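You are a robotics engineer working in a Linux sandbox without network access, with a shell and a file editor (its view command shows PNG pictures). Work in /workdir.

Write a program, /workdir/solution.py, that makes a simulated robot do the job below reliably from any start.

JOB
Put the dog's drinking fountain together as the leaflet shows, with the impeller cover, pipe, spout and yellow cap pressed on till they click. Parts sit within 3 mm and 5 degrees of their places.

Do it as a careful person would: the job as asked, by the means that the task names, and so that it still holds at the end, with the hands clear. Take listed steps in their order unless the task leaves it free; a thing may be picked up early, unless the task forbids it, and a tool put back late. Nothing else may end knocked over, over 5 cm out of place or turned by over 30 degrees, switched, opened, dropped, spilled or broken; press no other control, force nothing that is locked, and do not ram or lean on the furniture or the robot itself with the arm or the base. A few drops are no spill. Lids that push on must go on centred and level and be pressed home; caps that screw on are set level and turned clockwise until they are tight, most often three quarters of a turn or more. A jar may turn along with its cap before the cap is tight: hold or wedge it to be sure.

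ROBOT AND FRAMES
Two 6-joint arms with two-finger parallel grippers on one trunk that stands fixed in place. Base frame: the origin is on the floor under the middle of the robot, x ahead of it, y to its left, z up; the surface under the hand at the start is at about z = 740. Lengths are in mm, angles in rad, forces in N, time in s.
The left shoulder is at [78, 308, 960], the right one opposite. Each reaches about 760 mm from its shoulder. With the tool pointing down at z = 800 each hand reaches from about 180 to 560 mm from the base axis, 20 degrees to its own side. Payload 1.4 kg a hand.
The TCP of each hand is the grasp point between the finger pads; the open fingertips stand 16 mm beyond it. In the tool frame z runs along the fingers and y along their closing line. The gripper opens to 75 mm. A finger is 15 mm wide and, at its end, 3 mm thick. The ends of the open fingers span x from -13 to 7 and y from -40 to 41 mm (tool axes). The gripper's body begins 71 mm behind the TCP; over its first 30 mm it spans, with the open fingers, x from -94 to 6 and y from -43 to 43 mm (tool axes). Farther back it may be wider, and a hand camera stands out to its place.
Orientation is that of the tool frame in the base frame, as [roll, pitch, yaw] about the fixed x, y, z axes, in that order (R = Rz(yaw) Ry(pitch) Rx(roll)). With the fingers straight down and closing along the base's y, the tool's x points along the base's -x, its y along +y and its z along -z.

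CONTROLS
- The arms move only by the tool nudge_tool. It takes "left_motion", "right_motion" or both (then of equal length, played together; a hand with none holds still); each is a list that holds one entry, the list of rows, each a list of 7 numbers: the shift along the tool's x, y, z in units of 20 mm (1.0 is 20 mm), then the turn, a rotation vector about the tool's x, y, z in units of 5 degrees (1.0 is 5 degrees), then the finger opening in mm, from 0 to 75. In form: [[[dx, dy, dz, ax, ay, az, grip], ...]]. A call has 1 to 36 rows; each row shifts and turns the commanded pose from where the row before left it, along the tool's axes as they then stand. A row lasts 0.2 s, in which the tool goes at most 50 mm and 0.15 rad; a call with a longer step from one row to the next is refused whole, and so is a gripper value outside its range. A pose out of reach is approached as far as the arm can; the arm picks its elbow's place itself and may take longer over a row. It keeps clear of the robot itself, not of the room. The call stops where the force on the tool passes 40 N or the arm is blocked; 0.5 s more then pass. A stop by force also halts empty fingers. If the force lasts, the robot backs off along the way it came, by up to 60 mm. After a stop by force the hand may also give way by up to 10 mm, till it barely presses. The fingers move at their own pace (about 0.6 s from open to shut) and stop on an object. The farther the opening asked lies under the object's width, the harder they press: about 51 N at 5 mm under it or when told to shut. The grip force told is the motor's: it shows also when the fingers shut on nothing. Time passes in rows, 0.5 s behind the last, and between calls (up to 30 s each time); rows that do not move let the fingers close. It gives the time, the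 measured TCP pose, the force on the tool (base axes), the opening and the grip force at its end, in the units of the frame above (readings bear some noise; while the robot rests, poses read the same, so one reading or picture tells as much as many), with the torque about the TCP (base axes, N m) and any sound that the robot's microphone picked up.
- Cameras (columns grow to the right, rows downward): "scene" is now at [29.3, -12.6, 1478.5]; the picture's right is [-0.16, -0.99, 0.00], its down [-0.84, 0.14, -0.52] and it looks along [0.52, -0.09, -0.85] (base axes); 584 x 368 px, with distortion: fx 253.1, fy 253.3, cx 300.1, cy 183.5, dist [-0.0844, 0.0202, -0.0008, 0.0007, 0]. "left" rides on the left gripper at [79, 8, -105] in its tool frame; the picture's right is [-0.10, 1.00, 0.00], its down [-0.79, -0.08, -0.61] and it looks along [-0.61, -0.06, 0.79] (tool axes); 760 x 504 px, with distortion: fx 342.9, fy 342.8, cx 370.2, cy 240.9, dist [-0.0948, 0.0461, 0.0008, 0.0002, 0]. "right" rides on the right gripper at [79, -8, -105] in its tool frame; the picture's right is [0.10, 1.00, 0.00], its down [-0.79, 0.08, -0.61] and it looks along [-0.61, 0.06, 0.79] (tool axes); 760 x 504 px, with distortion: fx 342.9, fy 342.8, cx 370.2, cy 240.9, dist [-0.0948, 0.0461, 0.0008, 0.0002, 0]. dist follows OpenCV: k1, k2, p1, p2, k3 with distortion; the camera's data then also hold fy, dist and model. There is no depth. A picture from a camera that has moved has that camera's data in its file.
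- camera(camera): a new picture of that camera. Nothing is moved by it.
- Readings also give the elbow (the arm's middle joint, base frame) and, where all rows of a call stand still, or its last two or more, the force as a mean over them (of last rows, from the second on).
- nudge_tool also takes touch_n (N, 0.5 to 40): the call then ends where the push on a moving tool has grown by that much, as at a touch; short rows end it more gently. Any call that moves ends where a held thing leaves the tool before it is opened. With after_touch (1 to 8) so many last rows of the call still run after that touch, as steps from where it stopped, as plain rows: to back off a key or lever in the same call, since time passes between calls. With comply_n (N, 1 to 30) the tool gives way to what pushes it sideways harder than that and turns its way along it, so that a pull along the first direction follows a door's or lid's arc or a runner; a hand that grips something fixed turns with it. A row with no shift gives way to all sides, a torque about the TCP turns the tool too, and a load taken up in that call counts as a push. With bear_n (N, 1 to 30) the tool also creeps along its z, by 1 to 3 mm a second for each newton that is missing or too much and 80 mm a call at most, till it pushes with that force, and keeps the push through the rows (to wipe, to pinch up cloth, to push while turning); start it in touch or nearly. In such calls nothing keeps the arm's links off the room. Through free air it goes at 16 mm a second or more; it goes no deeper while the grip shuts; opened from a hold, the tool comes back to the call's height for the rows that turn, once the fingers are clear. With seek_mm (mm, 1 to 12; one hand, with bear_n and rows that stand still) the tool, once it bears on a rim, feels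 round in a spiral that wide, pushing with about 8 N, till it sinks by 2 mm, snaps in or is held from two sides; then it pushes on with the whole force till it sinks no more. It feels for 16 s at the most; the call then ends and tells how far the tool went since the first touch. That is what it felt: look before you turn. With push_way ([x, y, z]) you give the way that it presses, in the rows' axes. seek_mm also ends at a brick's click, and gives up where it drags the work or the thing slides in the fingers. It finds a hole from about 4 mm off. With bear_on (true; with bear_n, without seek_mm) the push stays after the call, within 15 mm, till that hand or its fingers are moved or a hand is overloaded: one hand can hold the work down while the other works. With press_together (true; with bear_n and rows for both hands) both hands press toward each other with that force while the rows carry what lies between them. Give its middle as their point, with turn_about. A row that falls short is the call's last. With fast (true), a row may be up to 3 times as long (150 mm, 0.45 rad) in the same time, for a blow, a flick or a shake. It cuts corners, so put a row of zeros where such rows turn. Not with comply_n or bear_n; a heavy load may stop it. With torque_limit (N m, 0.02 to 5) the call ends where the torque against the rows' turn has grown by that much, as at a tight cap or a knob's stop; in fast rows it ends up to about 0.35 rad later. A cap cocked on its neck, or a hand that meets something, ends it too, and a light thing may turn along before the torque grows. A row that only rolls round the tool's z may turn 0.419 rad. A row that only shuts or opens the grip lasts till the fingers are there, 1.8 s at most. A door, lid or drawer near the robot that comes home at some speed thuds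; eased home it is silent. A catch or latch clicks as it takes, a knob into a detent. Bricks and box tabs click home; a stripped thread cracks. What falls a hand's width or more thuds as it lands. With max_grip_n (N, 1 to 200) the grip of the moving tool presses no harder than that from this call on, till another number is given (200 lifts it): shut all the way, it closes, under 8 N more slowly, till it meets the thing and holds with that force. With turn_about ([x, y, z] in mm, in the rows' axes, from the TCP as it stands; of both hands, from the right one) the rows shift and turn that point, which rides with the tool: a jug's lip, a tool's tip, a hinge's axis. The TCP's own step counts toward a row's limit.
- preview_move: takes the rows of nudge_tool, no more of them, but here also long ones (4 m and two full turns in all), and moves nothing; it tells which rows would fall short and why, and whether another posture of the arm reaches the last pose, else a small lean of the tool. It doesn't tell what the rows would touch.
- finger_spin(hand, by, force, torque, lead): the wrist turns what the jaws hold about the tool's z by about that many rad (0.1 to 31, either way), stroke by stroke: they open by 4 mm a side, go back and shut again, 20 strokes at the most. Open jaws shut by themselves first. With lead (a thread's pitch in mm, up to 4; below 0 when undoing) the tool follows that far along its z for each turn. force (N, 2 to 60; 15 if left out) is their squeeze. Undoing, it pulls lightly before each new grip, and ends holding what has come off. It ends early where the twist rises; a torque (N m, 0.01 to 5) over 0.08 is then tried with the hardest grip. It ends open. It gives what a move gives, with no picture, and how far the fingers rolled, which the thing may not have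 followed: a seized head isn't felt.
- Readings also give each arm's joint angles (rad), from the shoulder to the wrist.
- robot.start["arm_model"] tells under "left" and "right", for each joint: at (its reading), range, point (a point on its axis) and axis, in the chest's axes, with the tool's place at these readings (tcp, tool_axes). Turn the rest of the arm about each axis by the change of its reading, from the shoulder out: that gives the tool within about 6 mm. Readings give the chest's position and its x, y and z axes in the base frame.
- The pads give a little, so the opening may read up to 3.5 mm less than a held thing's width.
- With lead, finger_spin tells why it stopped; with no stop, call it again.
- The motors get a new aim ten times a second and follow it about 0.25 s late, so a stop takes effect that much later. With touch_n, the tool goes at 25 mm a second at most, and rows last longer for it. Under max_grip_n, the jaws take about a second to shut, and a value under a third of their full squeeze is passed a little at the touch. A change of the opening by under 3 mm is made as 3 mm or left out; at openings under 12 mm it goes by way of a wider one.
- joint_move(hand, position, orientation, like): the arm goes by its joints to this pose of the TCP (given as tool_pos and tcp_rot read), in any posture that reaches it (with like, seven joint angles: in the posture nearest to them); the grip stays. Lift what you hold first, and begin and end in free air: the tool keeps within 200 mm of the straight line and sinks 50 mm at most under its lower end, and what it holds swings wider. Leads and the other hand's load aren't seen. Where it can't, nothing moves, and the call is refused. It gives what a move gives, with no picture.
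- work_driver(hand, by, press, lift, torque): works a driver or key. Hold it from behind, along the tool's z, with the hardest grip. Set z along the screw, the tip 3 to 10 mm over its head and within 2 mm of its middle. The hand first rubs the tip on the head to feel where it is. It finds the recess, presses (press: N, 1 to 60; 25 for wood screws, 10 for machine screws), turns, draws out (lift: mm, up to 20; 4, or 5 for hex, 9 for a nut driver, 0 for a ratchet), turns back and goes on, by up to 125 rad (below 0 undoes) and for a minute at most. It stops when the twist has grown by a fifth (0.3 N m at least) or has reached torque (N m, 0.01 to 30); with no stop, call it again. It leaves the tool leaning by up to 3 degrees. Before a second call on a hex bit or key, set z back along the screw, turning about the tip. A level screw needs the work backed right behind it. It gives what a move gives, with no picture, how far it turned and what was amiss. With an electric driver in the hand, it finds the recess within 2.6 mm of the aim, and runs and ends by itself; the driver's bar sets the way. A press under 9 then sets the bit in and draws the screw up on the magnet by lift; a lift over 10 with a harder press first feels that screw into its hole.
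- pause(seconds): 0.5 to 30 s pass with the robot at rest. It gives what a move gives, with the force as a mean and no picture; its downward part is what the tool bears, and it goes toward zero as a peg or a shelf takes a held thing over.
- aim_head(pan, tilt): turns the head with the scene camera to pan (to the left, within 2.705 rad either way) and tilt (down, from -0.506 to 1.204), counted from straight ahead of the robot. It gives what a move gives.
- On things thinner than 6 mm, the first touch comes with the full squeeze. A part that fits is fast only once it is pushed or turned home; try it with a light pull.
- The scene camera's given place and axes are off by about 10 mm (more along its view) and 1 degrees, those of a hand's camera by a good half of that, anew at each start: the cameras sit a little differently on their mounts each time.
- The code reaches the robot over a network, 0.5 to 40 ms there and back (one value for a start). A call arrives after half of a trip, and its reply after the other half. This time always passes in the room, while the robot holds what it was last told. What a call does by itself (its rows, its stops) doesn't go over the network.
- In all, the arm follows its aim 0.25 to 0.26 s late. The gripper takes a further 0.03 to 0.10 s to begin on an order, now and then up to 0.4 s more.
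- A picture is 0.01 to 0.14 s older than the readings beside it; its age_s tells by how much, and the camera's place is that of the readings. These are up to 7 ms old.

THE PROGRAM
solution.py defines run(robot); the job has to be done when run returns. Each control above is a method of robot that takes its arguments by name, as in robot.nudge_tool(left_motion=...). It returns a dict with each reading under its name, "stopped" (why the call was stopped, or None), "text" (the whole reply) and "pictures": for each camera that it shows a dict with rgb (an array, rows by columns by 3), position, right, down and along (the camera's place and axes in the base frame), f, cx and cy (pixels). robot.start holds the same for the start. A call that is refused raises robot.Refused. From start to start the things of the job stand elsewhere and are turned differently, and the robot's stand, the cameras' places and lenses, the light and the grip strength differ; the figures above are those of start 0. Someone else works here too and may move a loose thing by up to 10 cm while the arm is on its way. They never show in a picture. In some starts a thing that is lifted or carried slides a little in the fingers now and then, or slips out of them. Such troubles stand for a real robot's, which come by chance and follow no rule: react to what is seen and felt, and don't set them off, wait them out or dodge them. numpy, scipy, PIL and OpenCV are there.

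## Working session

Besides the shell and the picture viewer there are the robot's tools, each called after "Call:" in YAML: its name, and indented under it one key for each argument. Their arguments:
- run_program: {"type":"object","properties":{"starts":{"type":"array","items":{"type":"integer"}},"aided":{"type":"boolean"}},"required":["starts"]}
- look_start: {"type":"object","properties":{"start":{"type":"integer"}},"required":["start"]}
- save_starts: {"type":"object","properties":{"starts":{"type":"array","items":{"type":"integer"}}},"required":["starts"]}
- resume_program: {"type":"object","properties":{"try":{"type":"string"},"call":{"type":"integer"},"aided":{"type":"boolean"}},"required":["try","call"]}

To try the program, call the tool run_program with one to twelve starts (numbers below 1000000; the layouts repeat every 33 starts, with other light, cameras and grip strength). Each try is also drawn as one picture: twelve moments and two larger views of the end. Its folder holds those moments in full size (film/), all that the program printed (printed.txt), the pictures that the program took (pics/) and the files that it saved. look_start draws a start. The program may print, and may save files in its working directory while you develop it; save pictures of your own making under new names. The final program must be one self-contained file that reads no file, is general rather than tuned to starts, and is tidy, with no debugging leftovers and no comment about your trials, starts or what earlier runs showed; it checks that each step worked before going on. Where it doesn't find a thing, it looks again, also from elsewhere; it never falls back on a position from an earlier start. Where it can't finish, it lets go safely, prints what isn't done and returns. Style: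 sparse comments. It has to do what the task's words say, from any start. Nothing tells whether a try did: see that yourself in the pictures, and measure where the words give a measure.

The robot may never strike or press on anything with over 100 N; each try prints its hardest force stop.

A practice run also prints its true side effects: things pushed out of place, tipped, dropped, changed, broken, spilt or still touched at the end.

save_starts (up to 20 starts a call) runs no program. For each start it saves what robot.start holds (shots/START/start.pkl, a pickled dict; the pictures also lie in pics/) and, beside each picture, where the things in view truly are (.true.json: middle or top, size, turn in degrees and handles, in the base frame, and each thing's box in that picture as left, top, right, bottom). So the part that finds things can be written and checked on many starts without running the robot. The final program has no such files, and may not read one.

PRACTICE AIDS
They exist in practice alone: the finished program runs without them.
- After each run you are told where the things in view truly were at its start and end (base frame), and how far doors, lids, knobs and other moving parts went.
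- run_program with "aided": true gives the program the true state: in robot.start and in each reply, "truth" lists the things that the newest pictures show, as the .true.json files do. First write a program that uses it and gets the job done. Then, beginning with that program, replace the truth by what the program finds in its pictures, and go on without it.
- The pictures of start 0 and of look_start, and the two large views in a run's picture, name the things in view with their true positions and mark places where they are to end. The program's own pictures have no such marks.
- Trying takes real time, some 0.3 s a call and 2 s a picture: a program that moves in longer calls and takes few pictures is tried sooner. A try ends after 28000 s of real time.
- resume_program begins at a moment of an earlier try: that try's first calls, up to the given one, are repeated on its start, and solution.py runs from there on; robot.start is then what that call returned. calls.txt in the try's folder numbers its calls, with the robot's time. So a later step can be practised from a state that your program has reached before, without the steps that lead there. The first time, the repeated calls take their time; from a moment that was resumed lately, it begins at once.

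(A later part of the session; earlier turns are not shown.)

```bash
cd /workdir && cat src/g_plan.py src/d_arm.py
```

```text
# ---------------------------------------------------------------- planning

class Step:
    """How a part goes on: onto which host, how high on it, over what stroke, and how hard it is held and pushed.

    top is the radius and height at which fingertips can press on it; short is how far above its seat it is let go."""

    def __init__(self, host, height, stroke, force, push, top, clicks=False, short=0.):
        self.host, self.height, self.stroke, self.force, self.push = host, height, stroke, force, push
        self.top, self.clicks, self.short = top, clicks, short


STEPS = {
    MOTOR: Step(BASIN, 8., 9, 40, 17, (15.5, 23.7)),
    IMPELLER: Step(MOTOR, 10., 18, 20, 12, (3, 28)),
    COVER: Step(MOTOR, 24.3, 7, 50, 17, (9.5, 19), clicks=True),
    RING: Step(COVER, -.5, 19, 8, 0, (21, 24), short=17.),
    PIPE: Step(COVER, 19., 12, 50, 17, (5.8, 77), clicks=True),
    PLATE: Step(BASIN, 66., 62, 50, 7, (19, 3.8)),
    FILTER: Step(PLATE, 3.8, 6, 25, 12, (16, 18)),
    DISH: Step(BASIN, 86., 42, 50, 7, (22, 8.2)),
    SPOUT: Step(PIPE, 64.7, 12, 50, 17, (9, 19.8), clicks=True),
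    CAP: Step(SPOUT, 20., 8, 50, 17, (3, 16), clicks=True),
}


class Move:
    """One pick and one set-down: the hand, its pose on the part, and the spot unless it is the part's seat."""

    def __init__(self, cost=np.inf, hand=None, grasp=None, spot=None):
        self.cost, self.hand, self.grasp, self.spot = cost, hand, grasp, spot

    def __lt__(self, other):
        return self.cost < other.cost


class Planner:
    SPINS = np.array([turn(2, a) for a in np.arange(24) * np.pi / 12])
    LEANS = np.array([0, 7, 14, 21, 28, 35, 42, 49, -10, -20, -30]) * DEG
    ODD_LEANS = np.outer([42, 49, 56, 63, 75, 90, 105, 120, 135, 143, 151], [1, -1]).ravel() * DEG
    RELAY = 1.2

    def __init__(self, scene):
        self.scene = scene

    @staticmethod
    def opening(shape, gap):
        return min(2 * (shape.grip[0] + gap), 75)

    @staticmethod
    def grasp(shape, lean, depth=None):
        """The tool's pose on a part, leaning by so much from its axis, with the pads on its band."""
        _, low, high = shape.grip
        R = turn(1, -lean)[:3, :3] @ DOWN
        depth = depth or min((high - low) / 2, 8)
        tips = [R[2] @ [x, 0, depth] for x in (-6, 7)]
        z = low - min(tips) if abs(lean) < 65 * DEG else min((low + high) / 2, shape.height - 3.5 - max(tips))
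        return frame(R, UP * z + R @ [0, 0, depth - TIP])

    def clearance(self, T, width, skip=None):
        """By how much the hand keeps its least margins at T, and by how much it misses comfortable ones."""
        points = hand_points(round(width))
        X = app(T, points)
        gap = np.minimum(X[:, 2] - TABLE, 25)
        if self.scene.leaflet is not None:
            gap = np.minimum(gap, LEAFLET.distance(app(inv(self.scene.leaflet), X)) - 9)
        for body in self.scene.bodies():
            near = norm(X - body.centre) < body.shape.reach + 15
            near &= X[:, 2] < body.centre[2] + min(body.shape.reach, 60) + 15
            if body is not skip and near.any():
                gap[near] = np.minimum(gap[near], body.shape.distance(app(inv(body.T), X[near])))
        far = norm(points - [0, 0, TIP]).clip(0, 130)
        return (gap - 1.2 - .03 * far).min(), (1 + .1 * far - gap).max().clip(0)

    def best(self, hand, T, grasp, width, rise, skip=None):
        """The cheapest turn of a grasp about the axis of a part at T: cost and grasp. Margins shrink once it is held."""
        tool = self.scene.tools[hand]
        held = skip is not None and skip.parent is tool
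        grasps = turn(2, np.arctan2(T[2, 1], T[2, 0])) @ self.SPINS @ grasp
        poses = T @ grasps
        q, room = tool.joints(poses)
        room = np.minimum(room, tool.joints(shift(0, 0, rise) @ poses)[1] + .02)
        costs = 8 * (.16 - room).clip(0) + 1.2 * abs(q[:, 4] - np.pi / 2) + .2 * abs(q[:, 5]) ** 2 + abs(poses[:, 2, 1])
        costs[(room < .04 - .025 * held) | (poses[:, 2, 2] > -.5)] = np.inf
        found = np.inf, None
        for k in np.argsort(costs):
            if costs[k] >= found[0]:
                break
            clear, tight = self.clearance(poses[k], width, skip)
            cost = costs[k] + .12 * tight + 2 * max(-clear, 0)
            if cost < found[0] and clear > -1.5 - 2 * held:
                found = cost, grasps[k]
        return found

    def host(self, part):
        return next(body for body in self.scene.bodies() if body.shape is STEPS[part.shape].host)

    def seat(self, part):
        """Where the part belongs."""
        host, x = self.host(part), 0.
        if part.shape is FILTER:
            taken = [other.local[0, 3] for other in self.scene.parts if other.parent is host and other is not part]
            x = -np.sign(taken[0]) * SEAT_OFFSET if taken else SEAT_OFFSET
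        return aligned(host.T @ shift(x, 0, STEPS[part.shape].height))

    def setting(self, hand, part, spot, grasp):
        """Cost and grasp for setting a part down on a spot, or on its seat."""
        step = STEPS[part.shape]
        T, rise = (shift(0, 0, step.short) @ self.seat(part), step.stroke + 14) if spot is None else (spot, 25)
        cost, turned = self.best(hand, T, grasp, self.opening(part.shape, 4), rise, part)
        return cost + 1.5 * (spot is None and step.clicks) * (np.pi - tilt(grasp)), turned

    def leg(self, part, grasps, goals, known):
        """The best move from where the part is to one of the goals (cost, spot); known keeps each grasp's best goal."""
        best = Move()
        for k, (cost, hand, grasp) in enumerate(grasps):
            cost += .4 * part.tried[hand, round(grasp[2, 2], 2)]
            if cost < best.cost and goals:
                taking, turned = self.best(hand, part.T, grasp, self.opening(part.shape, 6), 35)
                if cost + taking < best.cost:
                    if k not in known:
                        known[k] = min(Move(extra + self.setting(hand, part, spot, grasp)[0], spot=spot) for extra, spot in goals)
                    best = min(best, Move(cost + taking + known[k].cost, hand, turned, known[k].spot))
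        return best

    def first_leg(self, part, grasps, goals, stops):
        """The first move toward a goal: straight there, or by way of a stop (how it will rest, and goals that lead there)."""
        known, here, between_goals = {}, part.local, []
        direct = self.leg(part, grasps, goals, known)
        if direct.cost < self.RELAY + .4:
            return direct
        for part.local, ways in stops:
            rest = self.RELAY + self.leg(part, grasps, goals, known).cost
            between_goals += [(rest + extra, spot) for extra, spot in ways if rest < direct.cost]
        part.local = here
        return min(direct, self.leg(part, grasps, between_goals, {}))

    def spots(self, part, reach):
        """Free level places, best first, for arms that each want it within some reach."""
        scene, radius = self.scene, part.shape.radius
        xy = scene.GRID[::3, ::3][scene.firm[::3, ::3]]
        ring = part.shape.drum()[:16, :2] / radius
        floor, inner = scene.floor(xy), scene.floor(xy[:, None] + ring * (min(radius, 30) + 10))
        level = (inner == floor[:, None]).all(1) & (scene.floor(xy[:, None] + ring * (radius + 8)).max(1) == floor)
        room = np.min([norm(xy - other.centre[:2]) - other.shape.radius - radius for other in scene.bodies()
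                       if other is not part and other.shape is not BOARD], 0)
        cost = (60 - room).clip(0) * .6 + .01 * norm(xy - scene.basin.T[:2, 3])
        for hand, (near, far) in reach.items():
            distance = norm(xy - scene.tools[hand].chain.base)
            cost += (distance - far).clip(0) + (near - distance).clip(0)
        cost[~level | (room < 14)] = np.inf
        while np.isfinite(cost).any():
            yield xy[cost.argmin()]
            cost[norm(xy - xy[cost.argmin()]) < 45] = np.inf

    def plan(self, part):
        """The next move for a loose part: to its seat, to where the other arm reaches, or more upright."""
        if tilt(part.T) > 40 * DEG:
            return self.righting(part)
        shape = part.shape
        grasps = [(max(lean, -1.5 * lean), hand, self.grasp(shape, lean)) for hand in HANDS for lean in self.LEANS]
        spots = [shape.resting(xy, self.scene.floor(xy))
                 for xy in islice(self.spots(part, {hand: (250, 440) for hand in HANDS}), 5)]
        return self.first_leg(part, grasps, [(0, None)], [(spot, [(0, spot)]) for spot in spots])

    def tamping(self, part):
        """The hand, and its pose on an upright part, that presses on it best with the fingertips."""
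        (radius, height), moves = STEPS[part.shape].top, []
        for lean in self.LEANS:
            R = turn(1, -lean)[:3, :3] @ DOWN
            touch = frame(R, UP * height - R @ [.5 - np.clip(60 * R[2, 0], -6.5, 6.5), 0, TIP])
            for hand in HANDS:
                cost, turned = self.best(hand, aligned(part.T), touch, 2 * radius, 20, part)
                moves.append(Move(cost + 3 * abs(lean), hand, turned))
        return min(moves)

    def nearest(self, part):
        return min(HANDS, key=lambda hand: norm(part.T[:2, 3] - self.scene.tools[hand].chain.base))

    def refuge(self, hand, part):
        """A spot on which the hand can set its load down, upright or else as it hangs."""
        for R in (np.eye(3), part.T[:3, :3]):
            for xy in islice(self.spots(part, {hand: (280, 420)}), 8):
                spot = part.shape.resting(xy, self.scene.floor(xy), R)
                if self.setting(hand, part, spot, inv(part.local))[1] is not None:
                    return spot
        raise Trouble('there is no room to set it down')

    def righting(self, part):
        """A move that sets a fallen part upright, or lays it so that the next can; let go askew, it tips the rest of the way."""
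        shape, hand, profile = part.shape, self.nearest(part), part.shape.lathes[0].a
        grasps = [(cost, hand, self.grasp(shape, lean, depth)) for cost, depth in ((0, 4.5), (1, 1.5)) for lean in self.ODD_LEANS]
        places, yaws = list(islice(self.spots(part, {hand: (330, 410)}), 3)), np.arange(12) * np.pi / 6
        slack = .5 * np.arctan2(profile[profile[:, 1] < 1, 0].max(), shape.height / 2)

        def spot(xy, yaw, angle):
            return shape.resting(xy, self.scene.floor(xy), (turn(2, yaw) @ turn(1, angle))[:3, :3])
        goals = [(f, spot(xy, yaw, f * slack)) for xy in places for f in (0, .5, 1) for yaw in yaws[:12 if f else 1]]
        stops = [(spot(xy, yaw, shape.lying), [(f, spot(xy, yaw, shape.lying + f * 20 * DEG)) for f in (0, .5, 1)])
                 for xy in places[:2] for yaw in yaws]
        return self.first_leg(part, grasps, goals, stops)

    def raised(self, hand, T, z):
        """Joint angles that put the hand about over T at height z, drawn in or out as far as need be."""
        tool = self.scene.tools[hand]
        inward = unit(np.r_[tool.chain.base - T[:2, 3], 0])
        q, room = tool.joints(np.array([shift(*(inward * d + UP * (z - T[2, 3]))) @ T
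                                        for d in sorted(range(-63, 140, 7), key=abs)]))
        free = np.flatnonzero(room > .02)
        q = q[free[0] if len(free) else room.argmax()]
        return q.clip(tool.chain.limits[:, 0] + .02, tool.chain.limits[:, 1] - .02)

    def route(self, hand, T, load=None):
        """Joint angles that lead over everything on the table, to above T."""
        tool, bodies = self.scene.tools[hand], self.scene.bodies()
        top = max([TABLE + 92] + [app(body.T, body.shape.drum())[:, 2].max() for body in bodies
                                  if body.shape is not BOARD and body is not load])
        points = np.vstack([hand_points(75), *([app(load.local, load.shape.drum())] if load else [])])
        z = top + 28 - min((points @ pose[2, :3]).min() for pose in (tool.T, T))
        first, last = self.raised(hand, tool.T, max(z, tool.T[2, 3])), self.raised(hand, T, max(z, T[2, 3]))
        path = list(np.linspace(first, last, 2 + int(abs(last - first)[1:3].max() / .3)))
        for i, q in enumerate(path[1:-1], 1):
            pose = tool.truly(q)
            path[i] = self.raised(hand, pose, max(pose[2, 3], top + 28 - (points @ pose[2, :3]).min()))
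        return path


# ---------------------------------------------------------------- arms

class Trouble(Exception):
    """A step did not work."""


class Arm:
    """Moves one arm through joint angles, leading each joint by the lag it has shown."""
    GIVE = np.array([1., 2., .6, .6, 2., 1.])
    STIFFNESS = np.array([80., 80., 80., 16., 11., 10.]) * 1000

    def __init__(self, link, hand):
        self.link, self.hand = link, hand
        self.chain = Chain(link.robot.start, hand)
        self.aim, self.synced = self.q, False
        self.grip = 75.
        self.sag = np.zeros(6)
        self.friction = np.array([.003, .007, .005, .006, .004, .004])

    def read(self, name):
        return np.array(self.link.reading[f'{self.hand}_{name}'], float)

    @property
    def pose(self):
        return frame(Rotation.from_euler('xyz', self.read('tcp_rot')).as_matrix(), self.read('tool_pos'))

    @property
    def q(self):
        return self.chain.ik(self.pose)[0]

    @property
    def width(self):
        return float(self.read('width'))

    def split(self, a, b, step):
        """Joint angles from a to b, so close together that the tool goes at most a step between them."""
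        n = int(abs(b - a).max() * 200 / step) + 1
        while True:
            aims = np.linspace(a, b, n + 1)
            poses = [self.chain.fk(q) for q in aims]
            d = np.array([between(A, B) for A, B in zip(poses, poses[1:])])
            longest = max(norm(d[:, :3]).max(), norm(d[:, 3:]).max() * 330)
            if longest <= step:
                return list(aims[1:])
            n = int(n * longest / step) + 1

    def send(self, aims, step, **options):
        aims = [q for a, b in zip([self.aim, *aims], aims) for q in self.split(a, b, step)]
        for i in range(0, len(aims), 36):
            poses = [self.chain.fk(q) for q in (self.aim, *aims[i:i + 36])]
            steps = [inv(a) @ b for a, b in zip(poses, poses[1:])]
            rows = [[*map(float, s[:3, 3] / 20), *map(float, rotvec(s[:3, :3]) / (5 * DEG)), self.grip] for s in steps]
            reply = self.link.call('nudge_tool', **{self.hand + '_motion': [rows]}, **options)
            self.aim = aims[i:i + 36][-1]
            if reply['stopped'] or 'out of reach' in reply['text']:
                self.aim, self.synced = self.q + self.sag, False
                raise Trouble(reply['stopped'] or 'it is out of reach')

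    def sync(self):
        """Makes the commanded pose known, which it isn't at first and after a stop."""
        T = self.chain.fk(self.aim)
        with suppress(Trouble):
            self.link.call('joint_move', hand=self.hand, position=T[:3, 3].tolist(), like=self.read('joint angles').tolist(),
                           orientation=Rotation.from_matrix(T[:3, :3]).as_euler('xyz').tolist())
            self.synced = True

    def lag(self, travel):
        return self.sag + np.clip(self.GIVE * travel, -self.friction, self.friction)

    def move(self, path, step=36., free=True):
        aims, travel = [], 0
        for a, b in zip([self.q, *path], path):
            travel = b - a + np.where(travel * (b - a) > 0, travel, 0)
            aims.append(b + self.lag(travel))
        self.send(aims, step)
        if free:
            q = self.q
            travel = travel + q - path[-1]
            miss = self.aim - q - self.lag(travel)
            self.learn_stops(q, miss)
            if abs(miss).max() > .08:
                self.aim = q + self.sag
                self.sync()
                raise Trouble('the arm was held up')
            self.synced &= abs(miss).max() < .04
            sense = np.sign(travel) * (abs(self.GIVE * travel) > self.friction)
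            self.friction = np.clip(self.friction + 0.08 * sense * np.clip(miss, -.01, .01), .001, .025)
            self.sag = np.clip(self.sag + 0.45 * miss, -.06, .06)

    def learn_stops(self, q, miss):
        """A joint that stays behind near the end of its range has met its stop there."""
        stuck = (miss[:, None] * [-1, 1] > .045) & (abs(q[:, None] - self.chain.limits) < .2)
        self.chain.limits = np.where(stuck, q[:, None], self.chain.limits)

    def push(self, q, force):
        """Leans the aim so that the tool, held at q, pushes with this force."""
        self.send([q + self.sag + force @ self.chain.jacobian(q)[:3] / self.STIFFNESS], 9)

    def relax(self):
        self.send([self.q + self.sag], 20)

    def fingers(self, width, force=50):
        self.grip = float(np.clip(width, 0, 75))
        with suppress(Trouble):
            return self.send([self.aim], 1, max_grip_n=force)
        self.send([self.aim], 1, max_grip_n=force)


class Link:
    """The robot and its latest readings."""

    def __init__(self, robot):
        self.robot, self.reading, self.snaps = robot, robot.start, 0

    def call(self, control, **arguments):
        try:
            reply = getattr(self.robot, control)(**arguments)
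        except self.robot.Refused as refusal:
            raise Trouble(str(refusal)) from None
        self.snaps += any(sound in str(reply.get('heard')) for sound in ('snap', 'click'))
        if control != 'camera':
            self.reading = reply
        return reply

    def picture(self, hand):
        return self.call('camera', camera=hand)['pictures'][hand]
```

```bash
cd /workdir && cat src/e_world.py src/f_scene.py
```

```text
# ---------------------------------------------------------------- where things are

TABLE = 740.


def doubt(T, sideways, along, lean, spin=.001, pivot=None):
    """Covariance of a pose, by spreads across and along its z; the turns are about the pivot."""
    R = block_diag(T[:3, :3], T[:3, :3])
    A = lever(T[:3, 3] - pivot) @ R if pivot is not None else R
    return A @ np.diag([sideways, sideways, along, lean, lean, spin]) ** 2 @ A.T


class Tracker:
    """One Kalman filter over the errors of the arms, the cameras and the things."""

    def __init__(self):
        self.P, self.nodes = np.zeros((0, 0)), []

    def add(self, node, prior):
        node.slot = slice(len(self.P), len(self.P) + len(prior))
        self.P = block_diag(self.P, prior)
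        self.nodes.append(node)

    def fade(self, slot, keep, fresh):
        self.P[slot] *= keep
        self.P[:, slot] *= keep
        self.P[slot, slot] += fresh

    def update(self, H, information, pull):
        PH = self.P @ H.T
        K = PH @ np.linalg.inv(np.eye(len(H)) + information @ H @ PH)
        self.P -= K @ information @ PH.T
        self.P = (self.P + self.P.T) / 2
        for node in self.nodes:
            node.correct(K[node.slot] @ pull)


class Tool:
    """Where a hand truly is: its readings, corrected by joint offsets, a shift and a drifting rest."""
    OFFSETS = np.array([.45, .4, .4, 2, 1.5, 2.4]) * DEG
    DRIFT = np.array([.8, .8, .8, .33 * DEG, .33 * DEG, .17 * DEG])

    def __init__(self, tracker, chain, q):
        self.tracker, self.chain, self.q = tracker, chain, q
        self.rest = chain.ik(pointing([400, chain.base[1], TABLE + 60], 0, 0))[0]
        self.x = np.zeros(15)
        tracker.add(self, np.diag(np.r_[self.OFFSETS, 2, 2, 4, self.DRIFT]) ** 2)
        self.correct(0)

    def correct(self, dx):
        self.x += dx
        offsets = self.x[:6]
        self.extra = self.x[9:].copy()
        self.extra[:3] += self.x[6:9] + (self.chain.fk(self.rest) - self.chain.fk(self.rest + offsets))[:3, 3]
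        self.T = self.truly(self.q)
        self.G = np.hstack([self.chain.jacobian(self.q + offsets), np.eye(6, 3), np.eye(6)])
        self.G[:3, :6] -= self.chain.jacobian(self.rest + offsets)[:3]

    def truly(self, q):
        return nudged(self.chain.fk(q + self.x[:6]), self.extra)

    def moved(self, q):
        d = between(self.chain.fk(self.q), self.chain.fk(q))
        keep = np.exp(-(norm(d[:3]) + 200 * norm(d[3:]) + 2) / 300)
        self.tracker.fade(slice(self.slot.stop - 6, self.slot.stop), keep, (1 - keep ** 2) * np.diag(self.DRIFT) ** 2)
        self.q = q
        self.x[9:] *= keep
        self.correct(0)

    def sensitivity(self):
        G = np.zeros((6, len(self.tracker.P)))
        G[:, self.slot] = self.G
        return G

    def joints(self, T):
        """Readings at which the hand truly stands at T (one or many), and the room left in the joints."""
        T = T.copy()
        T[..., :3, :3] = rod(-self.extra[3:]) @ T[..., :3, :3]
        T[..., :3, 3] -= self.extra[:3]
        return self.chain.ik(T, self.x[:6])


class Body:
    """A thing or a camera, placed in the room or on a parent. The seventh error is that of its apparent size."""

    def __init__(self, tracker, shape=None):
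        self.tracker, self.shape = tracker, shape
        self.parent, self.local, self.size = None, None, 0.
        self.seen, self.missed = 0., 0
        self.carried = self.home = False
        self.tried = Counter()
        tracker.add(self, np.diag([0] * 6 + [.002 + .1 / shape.reach if shape else 0]) ** 2)
        self.place = slice(self.slot.start, self.slot.stop - 1)

    @property
    def T(self):
        return self.parent.T @ self.local if self.parent else self.local

    @property
    def centre(self):
        return app(self.T, self.shape.middle)

    @property
    def seated(self):
        return isinstance(self.parent, Body)

    def axes(self):
        R = self.parent.T[:3, :3] if self.parent else np.eye(3)
        return block_diag(R, R)

    def put(self, T, prior, parent=None):
        self.parent, self.local, self.missed = parent, inv(parent.T) @ T if parent else T, 0
        self.loosen(prior, 0.)

    def loosen(self, prior, keep=1.):
        self.tracker.fade(self.place, keep, self.axes().T @ prior @ self.axes())

    def correct(self, dx):
        self.size += dx[6]
        if self.local is not None:
            self.local = nudged(self.local, dx[:6])

    def sensitivity(self):
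        G = np.zeros((6, len(self.tracker.P)))
        G[:, self.place] = self.axes()
        return G + lever(self.T[:3, 3] - self.parent.T[:3, 3]) @ self.parent.sensitivity() if self.parent else G

    def against(self, other):
        """How the errors move this body as seen from the other."""
        return self.sensitivity() - lever(self.T[:3, 3] - other.T[:3, 3]) @ other.sensitivity()

    def covariance(self, other):
        H = self.against(other)
        return H @ self.tracker.P @ H.T

    def tie(self, T, spread):
        """Takes in that the body's parent holds it at T."""
        information = np.linalg.inv(spread)
        self.tracker.update(self.against(self.parent), information, information @ between(self.T, T))
        self.home = True

    def apparent(self, camera):
        """The pose in which it should appear to the camera, and how that depends on the errors."""
        H, ray = self.against(camera), self.centre - camera.T[:3, 3]
        H[:3, self.slot.stop - 1] = ray
        return shift(*self.size * ray) @ self.T, H

    def absorb(self, fit, camera, loose):
        """Takes a fit in. If it is too far from what was expected, the body has moved by about loose."""
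        guess, H = self.apparent(camera)
        L = lever(guess[:3, 3] - self.centre)
        along = np.outer(fit.ray, fit.ray)
        floor = L @ block_diag((.05 + .0007 * fit.range) ** 2 * np.eye(3) + (.003 * fit.range) ** 2 * along,
                               (.003 + .15 / self.shape.reach) ** 2 * np.eye(3)) @ L.T
        soften = np.linalg.inv(np.eye(6) + fit.information @ floor)
        information = soften @ fit.information
        pull = soften @ (fit.pull + fit.information @ between(guess, fit.T))
        S = H @ self.tracker.P @ H.T
        move = S @ np.linalg.solve(np.eye(6) + information @ S, pull)
        surprise = move @ np.linalg.solve(S + 1e-3 * floor, move)
        if surprise > 16:
            self.loosen(loose * min(surprise / 60, 1))
        self.tracker.update(H, information, pull)
        self.seen, self.missed = fit.score, 0
        return surprise


class Shot:
    """A hand camera's picture with the readings beside it."""

    def __init__(self, hand, picture, q, width):
        self.hand, self.picture, self.q, self.width = hand, picture, q, width


class Scene:
    """What is known of the table, and the ways to learn it from pictures."""
    CELL = 4.
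    CORNER = np.array([200., -760.])
    GRID = CORNER + CELL * np.indices((140, 350)).transpose(1, 2, 0)

    def __init__(self, arms, pictures):
        self.tracker = Tracker()
        self.tools, self.cameras, self.white = {}, {}, {}
        for hand, arm in arms.items():
            view = View(pictures[hand])
            view.T = inv(arm.pose) @ view.T
            fit = Fit(view, Fingers(arm.width), np.eye(4), doubt(np.eye(4), 5, 5, .01, .01, view.T[:3, 3]))
            tool = self.tools[hand] = Tool(self.tracker, arm.chain, arm.q)
            T = tool.T @ inv(fit.T) @ view.T
            self.cameras[hand] = Body(self.tracker)
            self.cameras[hand].put(T, doubt(T, .3, .6, .005, .003, tool.T[:3, 3]), tool)
        self.basin, self.boards = Body(self.tracker, BASIN), []
        self.parts = [Body(self.tracker, shape) for shape in
                      (MOTOR, IMPELLER, COVER, RING, PIPE, PLATE, FILTER, FILTER, DISH, SPOUT, CAP)]
        self.firm = self.leaflet = None

    def bodies(self):
        return [body for body in (self.basin, *self.boards, *self.parts) if body.local is not None]

    def floor(self, xy):
        z = np.full(np.shape(xy)[:-1], TABLE)
        for board in self.boards:
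            z[(abs((xy - board.T[:2, 3]) @ board.T[:2, :2]) < BOARD.half).all(-1)] = TABLE + BOARD.height
        if self.basin.local is not None:
            decks = [8.] + [DECKS[part.shape] for part in self.parts if part.seated and part.shape in DECKS]
            z[norm(xy - self.basin.T[:2, 3]) < BASIN.radius] = TABLE + max(decks)
        return z

    def in_basin(self, part):
        return norm(part.centre[:2] - self.basin.T[:2, 3]) < BASIN.radius

    def view(self, shot):
        view, tool = View(shot.picture, self.white[shot.hand]), self.tools[shot.hand]
        tool.moved(shot.q)
        view.T, view.hand, view.width = self.cameras[shot.hand].T, shot.hand, shot.width
        view.cover(app(tool.T, hand_blocks(shot.width)[:-2]), 3)
        return view

    def fit(self, view, body, T, prior):
        in_front, shapes = None, [body.shape]
        if body.parent is self.tools[view.hand]:
            back = inv(body.parent.T)
            if body.shape.soft:
                shapes = [Squashed(body.shape, inv(back @ T), min((view.width + pad) / (2 * body.shape.radius), 1))
                          for pad in (0, 1.2, 2.4)]

            def in_front(X):
                X = app(back, X)
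                return (X[:, 0] > 7) | (abs(X[:, 1]) < view.width / 2 - 1.5)
        others = [other for other in self.bodies() if other is not body and other.shape is not BOARD]
        by_colour = .25 if body.parent and body.shape in (MOTOR, IMPELLER, COVER, PIPE) else .6
        return max((Fit(view, shape, T, prior, others, in_front, by_colour) for shape in shapes), key=lambda fit: fit.score)

    def looseness(self, body):
        """How a body moves when it moves unnoticed."""
        if body.shape in (BASIN, BOARD):
            return doubt(body.T, 4, .05, .001, .02 * (body.shape is BOARD) + .001)
        spin = .05 if body.shape is PLATE else .001
        if body.home:
            return doubt(body.T, .3, .3, .003, spin)
        if body.seated:
            return doubt(body.T, 1, 3, .03, spin)
        if body.parent:
            return doubt(body.T, 1.5, 4, .08, spin, body.parent.T[:3, 3])
        return doubt(body.T, 4, 1.5, .06, spin)

    def observe(self, view, bodies=None):
        """Fits the bodies that the view should show, and counts it against those that it doesn't."""
        camera = self.cameras[view.hand]
        for body in self.bodies() if bodies is None else bodies:
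            view.T = camera.T
            if not view.faces(body.centre, body.shape.reach):
                continue
            T, loose = body.apparent(camera)[0], self.looseness(body)
            prior = body.covariance(camera) + doubt(T, .4, .4, .3 / body.shape.reach)
            fit = self.fit(view, body, T, prior + .02 * loose)
            if fit.count < 16 or fit.share < .2:
                continue
            if fit.score < .8 * max(body.seen, .5):
                fit = max(fit, self.fit(view, body, T, prior + loose), key=lambda f: f.score - .05 * (f is not fit))
            if fit.score > body.shape.likely or fit.support > .5 and fit.range < 200:
                body.absorb(fit, camera, loose)
            elif fit.share > .5 or body is self.basin and fit.count > 80:
                body.missed += 1
        view.T = camera.T

    def recapture(self, part, view, *falls):
        """Looks for a held or seated part that may have slid or tipped."""
        middle, camera = shift(*part.shape.middle), self.cameras[view.hand]
        turns = [(a, b) for b in (0, .22, .45) for a in np.arange(8 if b else 1) * np.pi / 4]
        best = part.shape.sure if part.missed else part.seen + .04, None
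        for z in (0, -9, 9, *falls):
            for a, b in turns:
                T = shift(0, 0, z) @ part.apparent(camera)[0] @ middle @ turn(2, a) @ turn(1, b) @ turn(2, -a) @ inv(middle)
                fit = self.fit(view, part, T, doubt(T, 2.5, 3.5, .07, pivot=app(T, part.shape.middle)))
                if fit.score - .1 * b > best[0] and fit.share > .3:
                    best = fit.score - .1 * b, fit.T
        if best[1] is not None:
            part.put(best[1], doubt(best[1], 2, 3, .05), part.parent)
            self.observe(view, [part])

    def paint(self, shots, colours, z):
        """Maps over the table of how much these colours show at height z."""
        X = np.dstack([self.GRID, np.full(self.GRID.shape[:2], z)])
        total, count = 0, .3
        for shot in shots:
            view = self.view(shot)
            if 'sky' not in colours:
                view.cover(app(self.basin.T, BASIN.drum())[None], 1)
            i, shown = view.index(view.project(X))[0], view.shows(X)
            weight = shown * (400 / norm(X - view.T[:3, 3])) ** 2
            total = total + weight * np.array([view.maps[CHANNEL[colour]].ravel()[i] / 255 for colour in colours])
            count = count + weight
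        return total / count

    def balance(self, shots):
        """Takes each camera's white from the bright part of the table."""
        X = np.dstack([self.GRID, np.full(self.GRID.shape[:2], TABLE)])[30:110:2, 60:-60:2].reshape(-1, 3)
        for hand in HANDS:
            views = [View(shot.picture) for shot in shots if shot.hand == hand]
            rgb = np.vstack([view.image.reshape(-1, 3)[view.index(view.project(X[view.shows(X)]))[0]] for view in views])
            low, high = np.percentile(rgb.min(1), [65, 92])
            self.white[hand] = np.median(rgb[(rgb.min(1) >= low) & (rgb.min(1) <= high)], 0)

    def find_basin(self, shots):
        sky = ndimage.gaussian_filter(self.paint(shots, ['sky'], TABLE + 50)[0], 45 / self.CELL)
        T = BASIN.resting(self.GRID[np.unravel_index(sky.argmax(), sky.shape)], TABLE)
        self.basin.put(T, doubt(T, 25, .05, .001))
        self.basin.seen = 0.
        for shot in sorted(shots, key=lambda shot: -Outline(self.view(shot), BASIN, T).count):
            self.observe(self.view(shot), [self.basin])
        return self.basin.seen > BASIN.likely

    def follow_basin(self, view):
        """Searches round about for a basin that is not where it was."""
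        T = self.basin.T
        fits = [self.fit(view, self.basin, shift(x, y, 0) @ T, doubt(T, 20, .5, .003))
                for x in range(-90, 91, 45) for y in range(-90, 91, 45)]
        fit = max(fits, key=lambda fit: fit.score * (fit.count > 60))
        if fit.score > BASIN.sure and fit.count > 60:
            self.basin.put(BASIN.resting(fit.T[:2, 3], TABLE, T[:3, :3]), doubt(T, 4, .05, .001))
            self.observe(view)

    def find_boards(self, shots):
        wood, bare = self.paint(shots, ['wood', 'table'], TABLE + BOARD.height / 2)
        around, yaws, scores = self.CELL * (np.indices((101, 101)).T - 50)[..., ::-1], np.arange(-90, 90, 3) * DEG, []
        for yaw in yaws:
            out = (abs(around @ turn(2, yaw)[:2, :2]) - BOARD.half).max(-1)
            kernel = np.clip(-out / 4, -1, 1) * np.where(abs(out) < 20, 1, .2 * (out < 0))
            scores.append(cv2.filter2D(wood, -1, kernel / kernel.clip(0).sum(), borderType=cv2.BORDER_CONSTANT))
        scores = np.array(scores)
        while scores.max() > .3:
            k, i, j = np.unravel_index(scores.argmax(), scores.shape)
            scores[:, norm(self.GRID - self.GRID[i, j]) < 240] = 0
            T = shift(*self.GRID[i, j], TABLE) @ turn(2, yaws[k])
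            self.boards.append(Body(self.tracker, BOARD))
            self.boards[-1].put(T, doubt(T, 4, .05, .001, .03))
        covered = (self.floor(self.GRID) > TABLE) | (norm(self.GRID - self.basin.T[:2, 3]) < 125)
        labels = ndimage.label(ndimage.binary_erosion((bare > .6) | ndimage.binary_dilation(covered, iterations=4),
                                                      iterations=9))[0]
        self.firm = np.isin(labels, labels[covered & (labels > 0)]) & (self.GRID[..., 0] < self.basin.T[0, 3] + 60)
        for shot in shots:
            self.observe(self.view(shot))

    def find_leaflet(self, shots):
        start = shift(*self.basin.T[:3, 3])
        views = sorted(map(self.view, shots), key=lambda view: -Outline(view, LEAFLET, start @ shift(170, 0, 0)).count)[:3]
        best = .3
        for x in range(110, 270, 40):
            for y in range(-120, 121, 60):
                T, scores = start @ shift(x, y, 0), []
                for view, spread in zip(views, (22, 5, 5)):
                    fit = Fit(view, LEAFLET, T, doubt(T, spread, 1, .01, .04), [self.basin])
                    T = fit.T
                    scores.append(fit.score)
                    if fit.score < .7 * best:
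                        break
                if sum(scores) / 3 > best:
                    best, self.leaflet = sum(scores) / 3, aligned(shift(0, 0, TABLE - T[2, 3]) @ T)

    def sweep(self, view, shape, R, wanted):
        """How well the view shows the shape, turned by R, resting on each half cell that is wanted."""
        scores = np.zeros([2 * n for n in wanted.shape], np.float32)
        offsets = self.CELL / 2 * np.indices((20, 20)).reshape(2, -1).T
        colours = list({channel for channel in shape.lathes[0].paint if channel})
        for i, j in np.argwhere(wanted.reshape(-1, 10, wanted.shape[1] // 10, 10).any((1, 3))) * 10:
            xy = self.GRID[i, j] + offsets
            places, middle = np.c_[xy, self.floor(xy)], np.r_[xy.mean(0), TABLE + 5]
            pixels = view.index(view.project(places + shape.middle))[0][view.shows(places + shape.middle)]
            if norm(middle - view.T[:3, 3]) > 680 or not len(pixels) or \
                    min(view.maps[channel].ravel()[pixels].max() for channel in colours) < 90:
                continue
            line = Outline(view, shape, shape.resting(middle[:2], middle[2], R), in_front=lambda X: True)
            if line.share > .5:
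                keep = np.random.default_rng(0).permutation(len(line.X))[:90]
                edges, paint = line.match(view.project(np.float32(line.X[keep] + (places - middle)[:, None])), keep)
                scores[2 * i:2 * i + 20, 2 * j:2 * j + 20] = (edges * (.15 + paint)).reshape(20, 20)
        return ndimage.maximum_filter(scores, 5)

    def attitudes(self, shape, odd):
        """Turns in which the shape may rest on a level surface: upright, or else the odd ones."""
        if not odd:
            return [np.eye(3)]
        lying = [(turn(2, yaw) @ turn(1, shape.lying))[:3, :3] for yaw in np.arange(12) * np.pi / 6]
        return lying * (shape not in (PLATE, DISH)) + [DOWN] * (shape not in (PIPE, RING))

    def guesses(self, shape, xy, odd):
        """Poses with covariances that a part near xy may have, also where it rides on a board's edge."""
        found = []
        for R in self.attitudes(shape, odd):
            lying = abs(R[2, 2]) < .5
            for yaw in np.arange(6) * np.pi / 6 if shape is PLATE else [0]:
                T = shape.resting(xy, self.floor(xy), R @ turn(2, yaw)[:3, :3])
                along, lean = (3, .17) if lying else (1.5, min(.04, 1 / shape.radius))
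                found.append((T, doubt(T, 3, along, lean, .2 if shape is PLATE else .001, app(T, shape.middle))))
                for board in self.boards * (not lying):
                    local = (xy - board.T[:2, 3]) @ board.T[:2, :2]
                    out = abs(local) - BOARD.half
                    if -7 < out.max() < shape.radius - 3:
                        way = unit(board.T[:3, :2] @ (np.sign(local) * np.clip(out - out.max() + 6, 0, 6)))
                        angle = np.arcsin(min(BOARD.height / (shape.radius + max(out.max(), 2)), .6))
                        T = shape.resting(xy, TABLE, rod(np.cross(UP, way) * angle) @ T[:3, :3])
                        found.append((T, doubt(T, 3, 2, angle / 3, .2 if shape is PLATE else .001, app(T, shape.middle))))
        return found

    def judge(self, part, xy, views, odd):
        """The best of those poses by the views that show the place best: score, pose, covariance."""
        X = np.r_[xy, TABLE + 15] + 15 * np.vstack([np.eye(3), -np.eye(3)])
        hidden = [BASIN.hides(app(inv(self.basin.T), view.T[:3, 3]), app(inv(self.basin.T), X), 1) for view in views]
        quality = [(view.shows(X) & ~h).mean() ** 2 / norm(X[0] - view.T[:3, 3]) for view, h in zip(views, hidden)]
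        views = [views[i] for i in np.argsort(quality)[::-1][:3] if quality[i] > .45 * max(quality)]
        usual = [Outline(view, part.shape, part.shape.resting(xy, self.floor(xy))).total for view in views]
        best = 0, None, None
        for T, prior in self.guesses(part.shape, xy, odd):
            scores, spread = [], prior
            for view, total in zip(views, usual):
                fit = self.fit(view, part, T, spread)
                richness = (fit.total + 3) / (total + 3)
                scores.append(fit.score * min(richness ** .7, 1.1) * min(fit.share / .5, 1) - .004 * fit.surprise - .04 * odd)
                if np.mean(scores) < .75 * best[0]:
                    break
                if fit.score:
                    T = fit.T
                    spread = np.linalg.inv(np.linalg.inv(spread) + fit.information / 6) + doubt(T, 1.5, 1.5, .01)
            if scores and np.mean(scores) > best[0]:
                best = np.mean(scores), T, prior
        return best

    def settle(self, part, view, least=0.):
        """Decides by a near view how a loose part rests, searching round about if it has moved; tells if it is seen."""
        xy, tracked = part.centre[:2], 0 if part.missed else part.seen
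        if tracked and self.in_basin(part):
            return True
        score, T, prior = max((self.judge(part, xy, [view], odd) for odd in (False, True)), key=lambda found: found[0])
        if max(score, tracked) < part.shape.sure:
            if not self.find(part, [view], norm(self.GRID - xy) < 150, max(least, tracked)):
                return tracked > 0
        elif part.missed or score > (tracked + .02 if tilt(part.T) < 40 * DEG else .6 * tracked) \
                and T[:3, 2] @ part.T[:3, 2] < np.cos(8 * DEG if tilt(part.T) < 40 * DEG else 30 * DEG):
            part.put(T, prior)
        else:
            return True
        self.observe(view, [part])
        return True

    def free(self, part):
        """Cells in which no other thing stands; the basin counts as open once the part has been carried."""
        cells = np.ones(self.GRID.shape[:2], bool)
        if self.leaflet is not None:
            local = (self.GRID - self.leaflet[:2, 3]) @ self.leaflet[:2, :2]
            cells = (local[..., 0] < 0) | (abs(local[..., 1]) > 215 + local[..., 0])
        for other in self.bodies():
            if other is not part and other.shape is not BOARD and other.parent is None:
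                distance = norm(self.GRID - other.centre[:2])
                cells &= (distance > other.shape.radius + .4 * part.shape.radius) | \
                    (other is self.basin and part.carried) & (distance < 88 - .4 * part.shape.radius)
        return cells

    def find(self, part, views, wanted, least=0.):
        """Searches these views for a loose part among the wanted cells."""
        wanted, least, best = wanted & self.free(part), max(least, part.shape.likely), (0, None, None)
        fine = wanted.repeat(2, 0).repeat(2, 1)
        for odd in (False, True):
            turns = self.attitudes(part.shape, odd)[::-2]
            scores = np.max([np.sort([self.sweep(view, part.shape, R, wanted) for view in views], 0)[-3:].mean(0)
                             for R in turns], 0)
            scores = ndimage.gaussian_filter(scores, 1) * fine
            top = scores.max()
            for _ in range(4):
                i, j = np.unravel_index(scores.argmax(), scores.shape)
                if scores[i, j] <= .7 * top:
                    break
                xy = self.CORNER + self.CELL / 2 * np.array([i, j])
                for trial in (False, True):
                    score, T, prior = self.judge(part, xy, views, trial)
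                    score += .3 * (scores[i, j] - top)
                    best = max(best, (score, T, prior), key=lambda found: found[0])
                    if score > part.shape.sure + .1:
                        break
                scores[max(i - 10, 0):i + 11, max(j - 10, 0):j + 11] = 0
            if best[0] > part.shape.sure:
                break
        if best[0] > least:
            part.put(*best[1:])
            part.seen = best[0]
        return best[0] > least

    def near_boards(self, margin):
        out = [(abs((self.GRID - board.T[:2, 3]) @ board.T[:2, :2]) - BOARD.half).max(-1) for board in self.boards]
        return np.min(out, 0) < margin if len(out) == 2 else np.ones(self.GRID.shape[:2], bool)

    def survey(self, shots, parts, margin):
        views = [self.view(shot) for shot in shots]
        order = (RING, SPOUT, CAP, FILTER, DISH, PLATE, MOTOR, COVER, IMPELLER, PIPE)
        for part in sorted(parts, key=lambda part: order.index(part.shape)):
            self.find(part, views, self.near_boards(margin / 2 if part.shape is PIPE else margin))
        doubtful = [part for part in parts if part.local is None or part.seen < part.shape.sure]
        for shot in shots:
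            self.observe(self.view(shot))
        return doubtful
```

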